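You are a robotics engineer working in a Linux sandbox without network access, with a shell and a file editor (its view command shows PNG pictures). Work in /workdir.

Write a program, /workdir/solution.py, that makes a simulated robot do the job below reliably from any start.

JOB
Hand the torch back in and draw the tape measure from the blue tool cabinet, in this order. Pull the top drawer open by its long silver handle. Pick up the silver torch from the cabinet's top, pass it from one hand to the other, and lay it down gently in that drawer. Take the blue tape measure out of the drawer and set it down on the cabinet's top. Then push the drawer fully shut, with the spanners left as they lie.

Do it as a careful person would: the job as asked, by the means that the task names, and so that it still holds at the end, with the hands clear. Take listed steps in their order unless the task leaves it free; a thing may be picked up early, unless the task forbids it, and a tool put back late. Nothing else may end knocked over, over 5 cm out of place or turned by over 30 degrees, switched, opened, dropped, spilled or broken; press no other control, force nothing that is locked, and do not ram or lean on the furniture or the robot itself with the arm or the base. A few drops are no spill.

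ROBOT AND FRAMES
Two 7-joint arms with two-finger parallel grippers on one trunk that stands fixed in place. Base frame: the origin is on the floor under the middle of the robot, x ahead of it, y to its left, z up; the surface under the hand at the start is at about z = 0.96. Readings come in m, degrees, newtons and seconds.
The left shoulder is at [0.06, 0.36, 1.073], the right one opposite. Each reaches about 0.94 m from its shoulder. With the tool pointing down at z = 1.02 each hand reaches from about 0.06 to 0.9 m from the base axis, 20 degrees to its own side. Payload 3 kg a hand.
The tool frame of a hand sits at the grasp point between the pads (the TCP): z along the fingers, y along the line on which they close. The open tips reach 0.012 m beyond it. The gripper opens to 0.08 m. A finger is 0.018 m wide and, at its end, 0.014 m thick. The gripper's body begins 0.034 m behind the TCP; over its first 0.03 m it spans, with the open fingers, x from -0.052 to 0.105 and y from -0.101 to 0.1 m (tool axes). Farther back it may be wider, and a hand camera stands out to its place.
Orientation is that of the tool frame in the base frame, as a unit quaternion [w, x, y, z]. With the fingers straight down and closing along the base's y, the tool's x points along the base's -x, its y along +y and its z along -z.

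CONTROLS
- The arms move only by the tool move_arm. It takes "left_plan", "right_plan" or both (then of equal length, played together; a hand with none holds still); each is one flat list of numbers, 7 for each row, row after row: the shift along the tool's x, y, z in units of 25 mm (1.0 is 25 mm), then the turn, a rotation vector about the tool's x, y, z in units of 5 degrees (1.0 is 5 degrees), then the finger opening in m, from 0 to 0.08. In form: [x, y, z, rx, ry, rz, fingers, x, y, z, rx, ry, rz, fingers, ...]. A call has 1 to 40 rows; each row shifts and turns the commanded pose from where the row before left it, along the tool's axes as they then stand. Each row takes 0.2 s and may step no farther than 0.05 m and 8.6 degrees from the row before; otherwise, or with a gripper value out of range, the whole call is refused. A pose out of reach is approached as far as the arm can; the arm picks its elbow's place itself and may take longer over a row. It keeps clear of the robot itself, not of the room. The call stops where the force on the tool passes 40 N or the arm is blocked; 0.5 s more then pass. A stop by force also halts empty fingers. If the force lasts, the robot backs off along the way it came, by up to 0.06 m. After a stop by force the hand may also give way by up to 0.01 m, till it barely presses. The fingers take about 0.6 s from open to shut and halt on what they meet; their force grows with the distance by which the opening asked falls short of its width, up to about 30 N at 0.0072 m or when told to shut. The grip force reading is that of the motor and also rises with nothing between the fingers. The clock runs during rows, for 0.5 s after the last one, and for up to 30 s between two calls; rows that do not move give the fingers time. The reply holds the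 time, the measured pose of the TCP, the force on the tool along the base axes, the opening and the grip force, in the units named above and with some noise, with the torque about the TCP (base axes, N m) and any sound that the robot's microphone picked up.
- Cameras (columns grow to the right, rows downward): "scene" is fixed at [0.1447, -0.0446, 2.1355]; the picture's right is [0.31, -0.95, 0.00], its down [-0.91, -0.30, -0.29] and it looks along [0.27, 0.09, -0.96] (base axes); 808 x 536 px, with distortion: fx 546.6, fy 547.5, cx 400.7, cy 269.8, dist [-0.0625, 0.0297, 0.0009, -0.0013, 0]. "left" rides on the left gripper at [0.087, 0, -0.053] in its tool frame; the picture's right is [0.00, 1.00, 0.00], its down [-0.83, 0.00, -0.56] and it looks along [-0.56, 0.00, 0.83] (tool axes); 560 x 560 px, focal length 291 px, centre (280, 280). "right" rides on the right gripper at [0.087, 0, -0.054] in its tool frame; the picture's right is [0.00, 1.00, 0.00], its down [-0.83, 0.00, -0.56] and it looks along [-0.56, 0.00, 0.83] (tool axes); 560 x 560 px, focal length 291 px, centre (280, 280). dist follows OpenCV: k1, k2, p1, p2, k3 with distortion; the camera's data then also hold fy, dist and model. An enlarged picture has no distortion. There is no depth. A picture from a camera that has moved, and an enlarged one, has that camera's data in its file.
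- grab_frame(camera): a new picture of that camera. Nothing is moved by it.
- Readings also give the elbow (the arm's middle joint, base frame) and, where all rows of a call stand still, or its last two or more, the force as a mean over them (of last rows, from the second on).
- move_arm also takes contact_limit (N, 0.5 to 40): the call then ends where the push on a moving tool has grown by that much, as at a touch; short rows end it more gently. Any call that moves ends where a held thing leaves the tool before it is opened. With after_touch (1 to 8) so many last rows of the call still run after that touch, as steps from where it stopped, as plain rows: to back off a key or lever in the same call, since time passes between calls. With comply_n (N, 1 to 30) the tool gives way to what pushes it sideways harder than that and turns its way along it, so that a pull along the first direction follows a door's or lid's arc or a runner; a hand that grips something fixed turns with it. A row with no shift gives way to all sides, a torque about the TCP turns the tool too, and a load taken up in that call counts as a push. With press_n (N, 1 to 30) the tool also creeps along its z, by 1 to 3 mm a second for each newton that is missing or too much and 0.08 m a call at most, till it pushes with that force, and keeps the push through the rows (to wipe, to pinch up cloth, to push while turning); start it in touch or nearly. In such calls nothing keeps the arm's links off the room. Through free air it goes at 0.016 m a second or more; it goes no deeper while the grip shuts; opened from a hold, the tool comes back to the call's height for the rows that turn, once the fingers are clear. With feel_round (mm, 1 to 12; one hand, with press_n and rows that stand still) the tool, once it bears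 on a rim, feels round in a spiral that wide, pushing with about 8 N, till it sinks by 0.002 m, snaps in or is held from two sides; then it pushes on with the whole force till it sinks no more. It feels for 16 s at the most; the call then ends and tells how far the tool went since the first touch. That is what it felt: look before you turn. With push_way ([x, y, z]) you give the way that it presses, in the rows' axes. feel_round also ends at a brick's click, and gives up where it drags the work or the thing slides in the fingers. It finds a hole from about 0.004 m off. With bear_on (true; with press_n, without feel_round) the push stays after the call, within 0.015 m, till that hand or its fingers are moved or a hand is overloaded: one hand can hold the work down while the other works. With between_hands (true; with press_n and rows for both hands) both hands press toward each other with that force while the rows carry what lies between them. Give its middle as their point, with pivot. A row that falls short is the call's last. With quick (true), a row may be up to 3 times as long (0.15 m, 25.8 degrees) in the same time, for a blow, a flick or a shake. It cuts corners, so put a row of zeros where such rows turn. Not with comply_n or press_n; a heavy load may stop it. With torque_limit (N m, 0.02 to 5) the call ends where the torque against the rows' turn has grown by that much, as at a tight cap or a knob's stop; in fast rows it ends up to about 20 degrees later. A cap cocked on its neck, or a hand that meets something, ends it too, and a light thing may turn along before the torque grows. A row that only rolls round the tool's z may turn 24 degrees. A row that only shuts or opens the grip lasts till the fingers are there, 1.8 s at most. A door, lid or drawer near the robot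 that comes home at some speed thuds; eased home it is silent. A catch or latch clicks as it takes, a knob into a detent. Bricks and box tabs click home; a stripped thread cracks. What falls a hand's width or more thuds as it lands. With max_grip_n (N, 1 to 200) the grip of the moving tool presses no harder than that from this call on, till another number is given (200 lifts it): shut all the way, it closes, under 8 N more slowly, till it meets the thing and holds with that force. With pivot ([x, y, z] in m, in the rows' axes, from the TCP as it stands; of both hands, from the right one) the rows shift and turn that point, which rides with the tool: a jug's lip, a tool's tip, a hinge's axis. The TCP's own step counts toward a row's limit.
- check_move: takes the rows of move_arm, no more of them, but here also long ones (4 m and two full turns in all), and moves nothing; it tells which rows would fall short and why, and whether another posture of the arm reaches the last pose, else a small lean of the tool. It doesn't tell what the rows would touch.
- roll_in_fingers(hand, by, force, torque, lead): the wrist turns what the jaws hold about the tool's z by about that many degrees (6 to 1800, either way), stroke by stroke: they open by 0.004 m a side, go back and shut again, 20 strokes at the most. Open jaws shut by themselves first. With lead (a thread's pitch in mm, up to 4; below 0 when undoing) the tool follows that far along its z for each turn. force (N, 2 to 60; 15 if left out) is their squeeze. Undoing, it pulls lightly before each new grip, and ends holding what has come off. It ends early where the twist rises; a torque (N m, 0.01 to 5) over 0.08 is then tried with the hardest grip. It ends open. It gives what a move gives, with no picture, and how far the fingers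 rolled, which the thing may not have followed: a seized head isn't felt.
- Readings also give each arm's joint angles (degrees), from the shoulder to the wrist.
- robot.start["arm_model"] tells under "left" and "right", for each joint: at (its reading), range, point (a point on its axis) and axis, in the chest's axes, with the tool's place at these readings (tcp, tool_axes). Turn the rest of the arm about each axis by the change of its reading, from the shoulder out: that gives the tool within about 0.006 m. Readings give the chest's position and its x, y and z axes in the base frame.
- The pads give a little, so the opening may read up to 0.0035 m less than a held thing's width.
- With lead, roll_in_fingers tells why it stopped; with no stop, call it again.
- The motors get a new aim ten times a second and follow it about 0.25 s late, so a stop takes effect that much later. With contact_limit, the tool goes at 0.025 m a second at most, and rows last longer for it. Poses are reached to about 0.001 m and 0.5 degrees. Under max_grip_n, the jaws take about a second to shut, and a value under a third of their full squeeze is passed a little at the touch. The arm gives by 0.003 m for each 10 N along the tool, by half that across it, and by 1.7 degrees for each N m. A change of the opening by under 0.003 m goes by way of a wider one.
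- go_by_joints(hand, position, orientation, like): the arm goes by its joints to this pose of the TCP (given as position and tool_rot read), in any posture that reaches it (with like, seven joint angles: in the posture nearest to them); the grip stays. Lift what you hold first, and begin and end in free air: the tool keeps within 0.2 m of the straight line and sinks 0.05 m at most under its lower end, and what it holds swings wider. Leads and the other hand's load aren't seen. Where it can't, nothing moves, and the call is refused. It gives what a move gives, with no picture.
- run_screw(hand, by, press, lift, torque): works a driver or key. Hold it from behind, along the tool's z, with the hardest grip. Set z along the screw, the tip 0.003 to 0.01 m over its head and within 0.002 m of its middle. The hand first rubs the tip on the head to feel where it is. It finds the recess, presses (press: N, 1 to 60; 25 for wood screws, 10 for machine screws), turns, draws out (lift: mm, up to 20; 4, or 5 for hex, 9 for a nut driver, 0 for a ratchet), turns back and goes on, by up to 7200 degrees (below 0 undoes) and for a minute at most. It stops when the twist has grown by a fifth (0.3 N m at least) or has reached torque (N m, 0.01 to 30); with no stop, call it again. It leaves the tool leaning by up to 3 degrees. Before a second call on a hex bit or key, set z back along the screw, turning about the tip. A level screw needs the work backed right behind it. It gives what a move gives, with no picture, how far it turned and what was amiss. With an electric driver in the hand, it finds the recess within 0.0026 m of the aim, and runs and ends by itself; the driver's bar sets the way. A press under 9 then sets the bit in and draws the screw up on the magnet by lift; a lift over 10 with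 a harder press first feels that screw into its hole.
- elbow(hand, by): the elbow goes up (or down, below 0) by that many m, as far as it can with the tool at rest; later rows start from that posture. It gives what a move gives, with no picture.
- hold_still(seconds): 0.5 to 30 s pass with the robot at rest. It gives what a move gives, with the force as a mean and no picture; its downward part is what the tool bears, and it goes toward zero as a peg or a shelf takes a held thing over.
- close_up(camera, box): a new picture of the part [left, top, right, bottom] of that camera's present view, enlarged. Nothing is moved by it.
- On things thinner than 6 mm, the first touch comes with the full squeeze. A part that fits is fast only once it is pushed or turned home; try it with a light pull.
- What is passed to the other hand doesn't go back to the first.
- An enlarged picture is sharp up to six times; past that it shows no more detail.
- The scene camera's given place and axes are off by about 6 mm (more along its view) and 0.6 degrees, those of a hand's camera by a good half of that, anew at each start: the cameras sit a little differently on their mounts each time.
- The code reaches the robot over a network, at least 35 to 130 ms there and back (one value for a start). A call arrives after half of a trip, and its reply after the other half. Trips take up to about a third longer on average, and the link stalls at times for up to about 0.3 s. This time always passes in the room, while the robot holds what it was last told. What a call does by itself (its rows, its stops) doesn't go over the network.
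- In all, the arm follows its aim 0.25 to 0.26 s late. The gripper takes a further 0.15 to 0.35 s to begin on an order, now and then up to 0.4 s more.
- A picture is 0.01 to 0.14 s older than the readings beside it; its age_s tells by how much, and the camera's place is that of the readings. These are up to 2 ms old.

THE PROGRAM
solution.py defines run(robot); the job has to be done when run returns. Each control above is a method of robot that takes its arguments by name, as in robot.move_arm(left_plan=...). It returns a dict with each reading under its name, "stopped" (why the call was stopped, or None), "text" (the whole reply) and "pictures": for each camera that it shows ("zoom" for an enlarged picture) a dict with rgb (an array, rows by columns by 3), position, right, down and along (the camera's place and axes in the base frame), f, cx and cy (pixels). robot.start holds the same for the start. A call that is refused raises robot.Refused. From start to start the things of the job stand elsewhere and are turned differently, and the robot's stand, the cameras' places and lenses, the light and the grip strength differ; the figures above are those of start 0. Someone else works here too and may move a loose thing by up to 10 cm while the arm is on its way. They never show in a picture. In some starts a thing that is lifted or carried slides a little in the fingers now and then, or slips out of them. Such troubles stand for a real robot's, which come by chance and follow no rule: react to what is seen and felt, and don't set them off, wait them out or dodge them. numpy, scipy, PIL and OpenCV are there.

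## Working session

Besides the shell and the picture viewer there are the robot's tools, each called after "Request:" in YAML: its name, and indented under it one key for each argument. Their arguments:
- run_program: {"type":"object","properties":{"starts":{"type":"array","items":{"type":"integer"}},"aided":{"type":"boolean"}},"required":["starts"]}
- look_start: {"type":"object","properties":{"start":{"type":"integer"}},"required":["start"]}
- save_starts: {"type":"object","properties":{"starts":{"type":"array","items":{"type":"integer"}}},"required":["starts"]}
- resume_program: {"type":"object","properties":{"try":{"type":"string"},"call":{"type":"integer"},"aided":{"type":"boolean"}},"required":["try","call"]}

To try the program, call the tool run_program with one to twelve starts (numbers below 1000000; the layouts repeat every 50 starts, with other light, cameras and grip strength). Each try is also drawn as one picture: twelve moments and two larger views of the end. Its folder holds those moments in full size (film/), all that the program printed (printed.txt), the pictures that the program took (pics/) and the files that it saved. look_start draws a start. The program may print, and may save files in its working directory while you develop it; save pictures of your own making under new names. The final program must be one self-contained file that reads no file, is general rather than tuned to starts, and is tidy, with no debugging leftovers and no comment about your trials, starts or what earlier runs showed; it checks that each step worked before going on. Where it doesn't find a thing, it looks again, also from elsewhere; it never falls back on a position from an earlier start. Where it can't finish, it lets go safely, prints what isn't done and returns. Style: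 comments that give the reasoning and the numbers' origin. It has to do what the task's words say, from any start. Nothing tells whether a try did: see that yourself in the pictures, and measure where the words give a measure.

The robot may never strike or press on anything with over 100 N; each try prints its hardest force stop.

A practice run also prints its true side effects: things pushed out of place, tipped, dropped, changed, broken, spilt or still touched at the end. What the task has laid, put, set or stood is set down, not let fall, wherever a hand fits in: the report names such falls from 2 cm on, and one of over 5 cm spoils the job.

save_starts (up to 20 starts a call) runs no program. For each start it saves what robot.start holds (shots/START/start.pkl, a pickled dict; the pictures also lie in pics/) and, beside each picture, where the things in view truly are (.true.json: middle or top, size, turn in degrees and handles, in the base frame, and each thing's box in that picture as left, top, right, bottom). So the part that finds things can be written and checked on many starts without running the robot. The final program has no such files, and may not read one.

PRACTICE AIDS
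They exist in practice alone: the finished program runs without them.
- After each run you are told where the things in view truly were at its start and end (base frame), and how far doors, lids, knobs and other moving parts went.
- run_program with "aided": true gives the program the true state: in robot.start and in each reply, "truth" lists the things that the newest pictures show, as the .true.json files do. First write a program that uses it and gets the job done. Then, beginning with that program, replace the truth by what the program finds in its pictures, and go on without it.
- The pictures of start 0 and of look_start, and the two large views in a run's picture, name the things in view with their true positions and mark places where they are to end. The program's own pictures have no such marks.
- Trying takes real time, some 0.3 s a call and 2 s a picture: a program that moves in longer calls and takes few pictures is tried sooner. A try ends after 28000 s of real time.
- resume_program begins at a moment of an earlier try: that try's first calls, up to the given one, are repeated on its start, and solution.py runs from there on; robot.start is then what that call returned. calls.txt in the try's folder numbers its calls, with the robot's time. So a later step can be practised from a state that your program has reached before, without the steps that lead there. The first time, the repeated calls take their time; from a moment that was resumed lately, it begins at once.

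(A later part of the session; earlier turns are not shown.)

```bash
cd /workdir && ls && ls dev dev/src && wc -l dev/src/*.py
```

```text
__pycache__
dev
pics
runs
shots
solution.py
start0
dev:
build.sh
common.py
e50.py
e51.py
e52.py
e53.py
ed.py
fk.py
good_ctx5_tail.py
grid.py
hooks.py
lg
lib0.py
mounts.npy
noslide.py
off.py
s2.png
sheet.png
sheet.py
sm
src
src_ctx5a
t1.py
t10.py
t2.py
t3.py
t5.py
t6.py
t7.py
t8.py
t9.py
tail.py
tri.py
tv1.py
tv2.py
x1.py

dev/src:
p1_geometry.py
p2_vision.py
p3_model.py
p4_arms.py
p5_job.py
  130 dev/src/p1_geometry.py
  353 dev/src/p2_vision.py
  523 dev/src/p3_model.py
  152 dev/src/p4_arms.py
  572 dev/src/p5_job.py
 1730 total
```

```bash
cd /workdir && cat dev/src/p5_job.py
```

```text
# ---------------------------------------------------------------- the job

TOP_AREA = (0.02, DEPTH - 0.02, 0.02 - HALF_WIDTH, HALF_WIDTH - 0.02)
FIND = {"torch": find_torch, "tape": find_tape}
SCORE = {"torch": torch_score, "tape": tape_score}
# Fits of a lower quality than this are taken for chance likenesses.
SURE = {"torch": 0.5, "tape": 0.28, "oil can": 0.4, "jug": 0.2, "cabinet": 0.3}
# How far a thing can slide down between the pads and still be held: its half height and half a pad.
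LONGEST_SLIDE = {"torch": 0.024, "tape": 0.048}
# The foot of the post that carries the scene camera, in base axes.
ROBOT_POST = (-0.16, 0, 0)
# From a pinch on the handle: back off it, and up over all that stands on the cabinet.
OFF_HANDLE = np.array([-0.03 * INWARD, -0.03 * INWARD + 0.345 * UP])
# Joint angles for a level hand, with the wrist turned over, and for one that points down.
# Left to itself the arm may bend the wrist the other way, where it soon meets its stop.
LEVEL_POSTURE = [40, -30, 15, 150, -110, 50, 40]
UPRIGHT_POSTURE = [-30, -30, 0, 110, 0, 95, -10]


def level_of(pose):
    return MAT_Z if pose[2, 3] > RAIL_Z else FLOOR_Z


class Job:
    def __init__(self, robot):
        self.arms = Arms(robot)
        self.world = None
        # The hands that may work at the drawer.  The right one has the first turn at the handle,
        # where the elbow swings back and outward, because on the left the wall is near.
        self.hands = ("right", "left")
        self.on_handle = None       # the hand that holds the handle
        self.passed_to = None       # the hand that has taken the torch over

    # ------------------------------------------------------------ getting about

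    def route(self, hand, way):
        """A clear path to where the way begins, and the way as it goes on from there; None if out of reach."""
        arms = self.arms
        world = self.world.with_hand(arms.pose(OTHER[hand]), arms.load[OTHER[hand]])
        for path in free_routes(world, hand, arms.at[hand], way[0], *arms.outfit(hand)):
            onward = np.array(way) + (path[-1] - way[0])
            if arms.can_follow(hand, [*path[1:], *onward[1:]]):
                return path, onward
        return None

    def go(self, hand, way):
        """Move to the beginning of the way and return the way; None if that or the way can't be done."""
        arms, route = self.arms, self.route(hand, way)
        if route is None:
            return None
        path, way = route
        stances = dense(path, 0.035, 8)
        for first in range(1, len(stances), 12):
            if not arms.move(hand, stances[first:first + 12]):
                return None
            arms.raise_elbow(hand, self.world.wrist(hand, pose_of(arms.at[hand]))[2][2])
        return way if len(way) == 1 or arms.can_follow(hand, way[1:]) else None

    def parking(self, hand):
        """Stances high up on the hand's own side, out of the other's way and view."""
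        shoulders = self.world.shoulders
        ahead = heading(shoulders["left"] - shoulders["right"]) - 90
        bearing = wrapped(heading(-(shoulders["left"] + shoulders["right"])) - ahead)
        for outward, reach in ((35, 0.38), (20, 0.42), (50, 0.42)):
            angle = ahead + np.clip(bearing + MIRROR[hand] * outward, -90, 90)
            spot = placed(flat_pose([*shoulders[hand][:2], angle], 1.3), [(reach, 0, 0)])[0]
            yield np.r_[spot, 0, 0, angle - 20 * MIRROR[hand]]

    def park(self, hand):
        arms = self.arms
        for stance in self.parking(hand):
            if np.linalg.norm((stance - arms.at[hand])[:3]) < 0.01 or self.go(hand, [stance]) is not None:
                # An upper arm that has passed the vertical leaves two shoulder joints half a turn off, near their stops.
                if abs(arms.reply[hand + "_joint angles"][2]) > 90 and not arms.load[hand]:
                    arms.swing(hand, arms.at[hand], UPRIGHT_POSTURE)
                return
        raise Stuck(f"the {hand} hand could not be moved aside")

    def leave(self, hand):
        """Bring the hand up out from among things."""
        arms = self.arms
        if arms.load[hand]:
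            arms.move(hand, [arms.at[hand] + 0.005 * UP], step=0.003)
        way = way_out(self.world, hand, arms.at[hand], *arms.outfit(hand))
        if way is None or not arms.move(hand, way[1:], step=0.01):
            raise Stuck(f"the {hand} hand found no clear way out")

    # ------------------------------------------------------------ looking

    def view(self, hand, **enlarged):
        view = self.arms.view(hand, **enlarged)
        view.screens = self.world.screens()
        return view

    def view_from(self, hand, eyes, target):
        """A list with a picture of the target from the first of these places that the hand can get to."""
        for eye in eyes:
            stance = looking(eye, target, down=[1, 0, 1])
            free = self.world.gaps(hand, pose_of(stance), WIDE).min() > 0.02 and self.world.strain(hand, pose_of(stance)) < 2
            if free and self.go(hand, [stance]) is not None:
                return [self.view(hand)]
        return []

    def views_of_top(self, hands, sideways=0.15):
        """One picture from the left by the first hand, and one from the right by the second."""
        views = []
        for hand, v in zip(hands, (sideways, -sideways)):
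            eyes = [(u, v + shunt, z) for u, z in ((0, 1.38), (-0.1, 1.36), (-0.2, 1.33)) for shunt in (0, -v, v)]
            views += self.view_from(hand, eyes, (0.2, 0.6 * v, MAT_Z))
        return views

    def views_of_drawer(self, hand):
        """Pictures one by one: two of the open part from above, then low ones under the top."""
        front = -self.world.opening
        for v in (0.12, -0.12):
            eyes = [(front + u, v + shunt, 1.25) for u in (0.03, 0.1, -0.05) for shunt in (0, -0.5 * v)]
            yield self.view_from(hand, eyes, (front / 2 + 0.02, 0.7 * v, FLOOR_Z))
        for v in (-0.15, 0.15, 0):
            eyes = [(u, v, z) for u, z in ((-0.19, 1.02), (-0.22, 1.06), (-0.16, 1.08))]
            yield self.view_from(hand, eyes, (0.03, v, FLOOR_Z))

    def survey(self):
        """Find the cabinet, take its frame for the working one, and find what stands on it."""
        arms, pictures = self.arms, self.arms.robot.start["pictures"]
        spot = find_cabinet([View(pictures["scene"], np.eye(4))]
                            + [View(pictures[hand], np.eye(4), arms.mount[hand]) for hand in HANDS])
        for yaw in (0, 40):
            if spot is None:
                # Look again from higher up, and then more to the sides.
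                for hand in HANDS:
                    arms.move(hand, [np.r_[0.4, 0.25 * MIRROR[hand], 1.4, 0, -10, yaw * MIRROR[hand]]])
                spot = find_cabinet([arms.view(hand) for hand in HANDS])
        if spot is None:
            raise Stuck("the cabinet was not found")
        arms.reframe(spot)
        # Until the top has been seen, the hands keep above anything that could stand on it.
        self.world = World(arms.shoulders())
        for hand in HANDS:
            arms.move(hand, [arms.at[hand] + max(0, 1.27 - arms.at[hand][2]) * UP])
        for sideways in (0.15, 0.22):
            views = self.views_of_top(HANDS, sideways)
            spot, quality = refine_cabinet(views) if views else (None, 0)
            if quality > SURE["cabinet"]:
                break
        else:
            raise Stuck("the cabinet's rim could not be made out")
        arms.reframe(spot)
        self.world.shoulders = arms.shoulders()
        for view in views:
            view.reframe(spot)
        self.note_top(views)

    def note_top(self, views):
        things = self.world.things
        for name, (pose, quality) in (("oil can", find_oil_can(views)), ("jug", find_jug(views)),
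                                      ("torch", find_torch(views, TOP_AREA, MAT_Z))):
            if quality > SURE[name]:
                things[name] = pose

    def look_in_drawer(self, hand):
        """Find the spanners and the tape measure."""
        world, views = self.world, []
        for count, view in enumerate(self.views_of_drawer(hand)):
            views += view
            if count > 0 and view:
                pose, quality = find_tape(views, world.drawer_area(0.015), FLOOR_Z)
                # Under the top it is worth a low look even if a part of it has been seen.
                if quality > SURE["tape"] and (pose[0, 3] < 0 or count > 2):
                    world.things["tape"] = pose
                    break
        world.spanners = find_spanners(views, world.drawer_area(0.01)) if views else []

    # ------------------------------------------------------------ the drawer

    def room_for_drawer(self, working):
        """How far the drawer can come out before it gets near the foot of an arm, with these arms at work.

        The foot reaches 0.093 from its axis at the front panel's lower edge.  At the handle's height it
        reaches 0.057, but on one side, which a parked arm keeps outward, 0.087.
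        """
        for opening in np.arange(0.05, TRAVEL - 0.004, 0.001):
            for hand, (u, v, _) in self.world.shoulders.items():
                for front, half, radius in ((HANDLE_U, HANDLE_HALF, 0.093 if hand in working else 0.062), (0, 0.32, 0.095)):
                    if np.hypot(max(0, front - opening - u), max(0, abs(v) - half)) < radius:
                        return opening - 0.001
        return opening

    def handle_pinches(self, hand, opening):
        """Stances for pinching the handle from above and below, the best for sliding it to this opening first."""
        world = self.world
        pinches = np.array([[HANDLE_U - world.opening, v, HANDLE_Z, 0, -90, -90 * MIRROR[hand]]
                            for v in np.arange(0.025 - HANDLE_HALF, HANDLE_HALF - 0.024, 0.02)])
        # The wrist, 0.207 behind the TCP, has to pass between the robot's post and the arm's own shoulder.
        # Within 0.23 of the shoulder the elbow comes to its stop.
        back = np.linspace(0, opening - world.opening, 12) + 0.207 + 0.03
        wrists = pinches[:, None, :2] - back[:, None] * [1, 0]
        to_post, to_shoulder = (np.linalg.norm(wrists - point[:2], axis=-1).min(1)
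                                for point in (placed(self.arms.from_base, [ROBOT_POST])[0], world.shoulders[hand]))
        cost = np.abs(to_shoulder - 0.31) + 3 * np.maximum(0, 0.12 - to_post)
        return [pinches[k] for k in np.argsort(cost) if to_shoulder[k] > 0.23][:8]

    def grip_handle(self, opening):
        arms, world = self.arms, self.world
        for hand in self.hands:
            for each in HANDS:
                self.park(each)
            arms.opening[hand] = 0.06
            for pinch in self.handle_pinches(hand, opening):
                way, end = pinch + OFF_HANDLE, pinch + (world.opening - opening) * INWARD
                if not (arms.swing(hand, way[1], LEVEL_POSTURE)
                        and arms.can_follow(hand, [way[0], pinch, end, *end + OFF_HANDLE])):
                    continue
                if arms.move(hand, [way[0] + 0.15 * UP]) and arms.move(hand, way[:1], step=0.015):
                    # The handle has its full thickness only at its front lip.  Pads that miss it try further out and in.
                    for depth in (0, -0.006, 0.006):
                        if (arms.move(hand, [pinch + depth * INWARD], touch=8)
                                and abs(arms.set_fingers(hand, 0) - HANDLE_THICK) < 0.004):
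                            self.on_handle = hand
                            return
                        arms.set_fingers(hand, 0.06)
                arms.move(hand, way, step=0.015)
            arms.swing(hand, next(self.parking(hand)), UPRIGHT_POSTURE)
        raise Stuck("the drawer's handle could not be gripped")

    def slide_drawer(self, opening):
        """Move the drawer, by the hand on its handle, to this opening or till it meets something."""
        arms, world, hand = self.arms, self.world, self.on_handle
        start, was = arms.at[hand], world.opening
        shut = arms.pose(hand)[0, 3] + was
        # Slowly through the catch in the first and last 0.02 m, and where it comes near the robot.
        if opening > was:
            legs = (max(was, 0.02), 0.004, None), (max(was, opening - 0.03), 0.008, None), (opening, 0.003, 10)
        else:
            legs = (max(opening, 0.025), 0.008, None), (opening, 0.002, 20)
        for out, step, touch in legs:
            goal = start + (was - out) * INWARD
            if touch:
                arms.move(hand, [goal], step, touch)
            elif not arms.move_folded(hand, goal, step):
                # An arm that has jammed needs some of its way back before it can come off the handle.
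                arms.move(hand, [arms.at[hand] + np.clip(start[0] - arms.at[hand][0], -0.08, 0.08) * INWARD], 0.008)
                break
        world.slide_drawer(shut - arms.pose(hand)[0, 3])

    def release_handle(self):
        arms, hand = self.arms, self.on_handle
        if hand:
            arms.set_fingers(hand, 0.06)
            self.on_handle, way = None, arms.at[hand] + OFF_HANDLE
            if not all(arms.move_folded(hand, goal, step)
                       for goal, step in ((way[0], 0.01), (way[0] + 0.1 * UP, 0.015), (way[1], 0.035))):
                self.leave(hand)
            arms.opening[hand] = WIDE
            if not arms.swing(hand, next(self.parking(hand)), UPRIGHT_POSTURE):
                self.park(hand)

    def move_drawer(self, opening, tolerance):
        for _ in range(3):
            self.grip_handle(opening)
            self.slide_drawer(opening)
            self.release_handle()
            if abs(self.world.opening - opening) < tolerance:
                return
        raise Stuck(f"the drawer stopped {self.world.opening:.3f} m out")

    def open_drawer(self):
        self.move_drawer(self.room_for_drawer(HANDS), 0.02)

    def open_further(self):
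        """Win a little more room by leaving the rest of the job to one arm."""
        hand = max(self.hands, key=lambda hand: self.room_for_drawer([hand]))
        if len(self.hands) > 1 and self.room_for_drawer([hand]) > self.world.opening + 0.004:
            self.hands = (hand,)
            self.move_drawer(self.room_for_drawer([hand]), 0.02)

    def shut_drawer(self):
        # Aiming 0.003 past shut brings it up against its stop.
        self.move_drawer(-0.003, 0.005)

    # ------------------------------------------------------------ picking up and setting down

    def look_for(self, name, hand):
        """Search the top and the drawer for a thing that isn't where it was thought to be."""
        world = self.world
        world.things.pop(name, None)
        self.park(OTHER[hand])
        self.arms.opening[hand] = WIDE

        def sightings(sideways):
            views = self.views_of_top((hand, hand), sideways)
            if views:
                yield FIND[name](views, TOP_AREA, MAT_Z)
            views = []
            for view in self.views_of_drawer(hand):
                views += view
                if view:
                    yield FIND[name](views, world.drawer_area(0.015), FLOOR_Z)

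        for sideways in (0.15, 0.24):
            best = None, -np.inf
            for sighting in sightings(sideways):
                best = max(best, sighting, key=lambda fit: fit[1])
                # A doubtful fit is only taken once everywhere else has been looked at.
                if best[1] > SURE[name] + 0.2:
                    break
            if self.note(name, *best):
                return
        raise Stuck(f"the {name} was not found")

    def note(self, name, pose, quality):
        if quality > SURE[name]:
            self.world.things[name] = pose
        return quality > SURE[name]

    def look_again(self, hand, name):
        """Bring a thing's place up to date from where the hand is; it is forgotten if it has gone."""
        world = self.world
        pose = world.things[name]
        views = [self.view(hand, near=pose[:3, 3], size=0.12 if name == "torch" else 0.07)]
        if np.isfinite(views[0].read("light", placed(pose, CARRIED_BALLS[name][:, :3]))).mean() < 0.6:
            return

        def nearby(rows):
            return shift(rows[..., 0], rows[..., 1]) @ shift(*pose[:3, 3]) @ turn(z=rows[..., 2]) @ shift(*-pose[:3, 3]) @ pose

        row, cost = search(lambda rows: -SCORE[name](views, nearby(rows)), [0, 0, 0], [0.003, 0.003, 3], count=48)
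        if self.note(name, nearby(row), -cost) and np.hypot(*row[:2]) < 0.006 and abs(row[2]) < 8:
            return
        # Someone may have moved it by up to 0.1.
        del world.things[name]
        level = level_of(pose)
        whole = TOP_AREA if level == MAT_Z else world.drawer_area(0.015)
        area = np.clip(np.repeat(pose[:2, 3], 2) + [-0.12, 0.12, -0.12, 0.12], np.repeat(whole[::2], 2), np.repeat(whole[1::2], 2))
        self.note(name, *FIND[name]([self.view(hand), *views], area, level))

    def reach_for(self, name, hands):
        """Take one of the hands to the beginning of its way to the best grasp.  Returns both."""
        world, arms = self.world, self.arms
        for grasp in sorted((grasp for hand in hands for grasp in grasps(world, hand, name)), key=lambda grasp: grasp.cost):
            way = way_out(world, grasp.hand, grasp.stance, grasp.opening)
            if way is not None:
                self.park(OTHER[grasp.hand])
                arms.opening[grasp.hand] = grasp.opening
                way = self.go(grasp.hand, way[::-1])
                if way is not None:
                    return grasp, way
        raise OutOfReach(f"no hand can get at the {name} where it lies")

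    def close_in(self, grasp, way):
        """Go down the way, watching the thing, and shut the fingers on it.  Backs out if that fails."""
        world, arms, hand, name = self.world, self.arms, grasp.hand, grasp.load.name
        planned, done, correction = world.things[name], [], np.zeros(6)
        for stance in way[1:]:
            if not done or np.linalg.norm(arms.at[hand][:3] - done[-1][:3]) > 0.015:
                self.look_again(hand, name)
            if name not in world.things:
                break
            correction[:2] = (world.things[name] - planned)[:2, 3]
            turned = np.linalg.norm(turn_of(np.linalg.inv(planned) @ world.things[name]))
            if np.linalg.norm(correction) > 0.008 or turned > 8:
                break
            done.append(arms.at[hand])
            # A touch in the last few millimetres needn't spoil the grasp.
            if (not arms.move(hand, [stance + correction], step=0.005, touch=6)
                    and np.linalg.norm((arms.at[hand] - way[-1] - correction)[:3]) > 0.005):
                del world.things[name]
                break
        else:
            del world.things[name]
            # At first only a little past its width: jaws that miss an edge would drive the thing away.
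            excess = arms.set_fingers(hand, grasp.load.width - 0.011) - grasp.load.width
            if excess > -0.008 and (excess < 0.008 or not grasp.firm):
                arms.load[hand] = grasp.load._replace(width=arms.set_fingers(hand, 0))
                return True
            arms.set_fingers(hand, grasp.opening)
        arms.move(hand, done[::-1], step=0.01)
        return False

    def pick_up(self, name, hands):
        """Returns the hand that has lifted the thing."""
        arms = self.arms
        for _ in range(8):
            if name not in self.world.things:
                self.look_for(name, hands[0])
            grasp, way = self.reach_for(name, hands)
            if not self.close_in(grasp, way):
                continue
            hand, load = grasp.hand, arms.load[grasp.hand]
            # What could only be caught by its edge is first drawn into the open, for a better grip.
            path = None if grasp.firm or grasp.stance[2] > RAIL_Z else shunt(self.world, hand, arms.at[hand], load)
            if path is None:
                self.leave(hand)
                return hand
            arms.move(hand, path[1:], step=0.004, touch=8)
            self.release(hand)
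        raise Stuck(f"the {name} could not be gripped")

    def measure_torch(self, giver):
        """Update how the torch sits in the giver's fingers, from the other hand's side view of it."""
        load, tool = self.arms.load[giver], self.arms.pose(giver)
        views = [self.view(OTHER[giver])]

        def grips(rows):
            # Between flat pads it can shift two ways and turn about the line on which they close.
            return PAD @ shift(rows[..., 0], 0, rows[..., 1]) @ turn(y=rows[..., 2]) @ np.linalg.inv(PAD) @ load.grip

        def score(rows):
            return torch_score(views, tool @ grips(rows), 0.002) - 0.03 * np.linalg.norm(rows / (0.01, 0.005, 10), axis=1)

        grid = lattice(np.arange(-0.03, 0.031, 0.003), np.arange(-0.009, 0.013, 0.003), np.arange(-40, 41, 4))
        row, quality = best_fits(score, grid, [0.002, 0.002, 2], tries=3)[0]
        if quality > 0.3:
            self.arms.load[giver] = load._replace(grip=grips(row))
        return quality > 0.3 and bool(np.any(np.abs(row) > (0.01, 0.008, 10)))

    def release(self, hand, pose=None):
        """Let go of the load, which rests at this pose or as it is held; come up, and see where it lies."""
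        arms, load = self.arms, self.arms.load[hand]
        if pose is None:
            held = arms.pose(hand) @ load.grip
            pose = resting_tape([*held[:2, 3], heading(held[:3, 0])], FLOOR_Z, 90 * round(held[2, 1]))
        arms.load[hand] = None
        arms.set_fingers(hand, release_opening(load))
        self.world.things[load.name] = pose
        self.leave(hand)
        arms.opening[hand] = WIDE
        self.look_again(hand, load.name)

    def set_down(self, hand, find_places):
        """Set the load down at the best place that can be reached, and bring the hand up again."""
        world, arms = self.world, self.arms
        for _ in range(5):
            load = arms.load[hand]
            for stance, pose in find_places(load):
                way = way_out(world, hand, stance + 0.006 * UP, load.width, load)
                way = None if way is None else self.go(hand, way[::-1])
                if way is not None:
                    break
            else:
                continue
            # Down till the surface is felt.  What has sagged in the fingers touches early with
            # one end, and a little more force levels it.
            if arms.move(hand, way[1:], step=0.005, touch=4):
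                arms.move(hand, [way[-1] - 0.014 * UP], step=0.0015, touch=3)
            if arms.at[hand][2] > way[-1][2]:
                arms.move(hand, [arms.at[hand] + (way[-1][2] - 0.008 - arms.at[hand][2]) * UP], step=0.0015, touch=5)
            # A touch that is earlier than sliding can explain is with something else.
            off = arms.at[hand] - (way[-1] - 0.006 * UP)
            if off[2] > LONGEST_SLIDE[load.name] or np.hypot(*off[:2]) > 0.012:
                self.leave(hand)
                continue
            self.release(hand, pose)
            return
        raise Stuck(f"the {arms.load[hand].name} could not be set down")

    def set_on_top(self, hand):
        self.set_down(hand, lambda load: top_places(self.world, hand, load, self.arms.pose(hand) @ load.grip))

    # ------------------------------------------------------------ the torch and the tape measure

    def pass_torch(self, giver):
        world, arms, taker = self.world, self.arms, OTHER[giver]
        for _ in range(4):
            self.park(taker)
            arms.opening[taker] = WIDE
            part = free_part(arms.load[giver])
            for stance, roll, pitch in meetings(world, giver, arms.load[giver], part):
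                if self.go(giver, [stance]) is None:
                    continue
                taking = taking_over(arms.pose(giver) @ arms.load[giver].grip, part, roll, pitch)
                way = self.go(taker, stance_of(taking @ shift(z=np.array([-0.09, 0]))))
                if way is not None:
                    break
            else:
                continue
            if self.measure_torch(giver):
                continue
            torch = arms.pose(giver) @ arms.load[giver].grip
            taking = taking_over(torch, part, roll, pitch)
            if (arms.move(taker, [stance_of(taking, way[1][5])], step=0.005, touch=5)
                    and abs(arms.set_fingers(taker, 0) - part[1]) < 0.006):
                arms.load[giver] = None
                grip = np.linalg.inv(taking_over(np.eye(4), part, 0, pitch))
                arms.load[taker] = Load("torch", grip, part[1])
                arms.set_fingers(giver, WIDE)
                self.passed_to = taker
                arms.move(giver, [stance_of(pose_of(arms.at[giver]) @ shift(z=-0.09), arms.at[giver][5])], step=0.015)
                self.park(giver)
                return
            arms.set_fingers(taker, WIDE)
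            arms.move(taker, way[:1], step=0.015)
        raise Stuck("the torch could not be passed to the other hand")

    def after_drop(self, why):
        print(f"{why}; looking for it")
        for hand in HANDS:
            # Jaws that have snapped shut are opened only once they are clear of everything.
            self.arms.opening[hand] = WIDE if self.arms.width(hand) > 0.015 else 0.02
            if self.arms.at[hand][2] < 1.1:
                self.leave(hand)

    def hand_in_torch(self):
        world = self.world
        self.look_in_drawer("right")
        for _ in range(10):
            try:
                # Once it has been passed, only the hand that took it touches it again.
                hand = self.pick_up("torch", (self.passed_to,) if self.passed_to else HANDS)
                if not self.passed_to:
                    self.pass_torch(hand)
                self.set_down(self.passed_to, lambda load: torch_places(world, self.passed_to, load))
            except Dropped as why:
                self.after_drop(why)
                continue
            if "torch" not in world.things:
                self.look_for("torch", self.passed_to)
            if level_of(world.things["torch"]) == FLOOR_Z:
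                return
        raise Stuck("the torch could not be laid in the drawer")

    def draw_tape(self):
        world = self.world
        if "tape" not in world.things or not any(grasp.firm for hand in HANDS for grasp in grasps(world, hand, "tape")):
            self.open_further()
        for _ in range(10):
            try:
                hand = self.pick_up("tape", self.hands)
                self.set_on_top(hand)
            except Dropped as why:
                self.after_drop(why)
                continue
            except OutOfReach:
                self.open_further()
                continue
            if "tape" not in world.things:
                self.look_for("tape", hand)
            if level_of(world.things["tape"]) == MAT_Z:
                return
        raise Stuck("the tape measure could not be set down on the top")

    def let_go(self):
        """After a step has failed: put down what is held, and take the hands clear."""
        arms = self.arms
        self.release_handle()
        for hand in HANDS:
            if arms.at[hand][2] < RIM_Z + 0.05:
                self.leave(hand)
        for hand in HANDS:
            if arms.load[hand]:
                self.park(OTHER[hand])
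                self.set_on_top(hand)
        for hand in HANDS:
            self.park(hand)


def run(robot):
    job = Job(robot)
    steps = [("find the cabinet", job.survey), ("open the drawer", job.open_drawer),
             ("pass the torch on and lay it in the drawer", job.hand_in_torch),
             ("set the tape measure on the top", job.draw_tape), ("shut the drawer", job.shut_drawer)]
    for count, (_, step) in enumerate(steps):
        try:
            step()
        except (Stuck, robot.Refused) as why:
            print(f"Stopped: {why}.  Not done: {'; '.join(name for name, _ in steps[count:])}.")
            try:
                # Till the cabinet has been found the hands stay high and empty.
                if count:
                    job.let_go()
            except (Stuck, robot.Refused) as trouble:
                print(f"The hands could not be taken clear: {trouble}.")
            return
```

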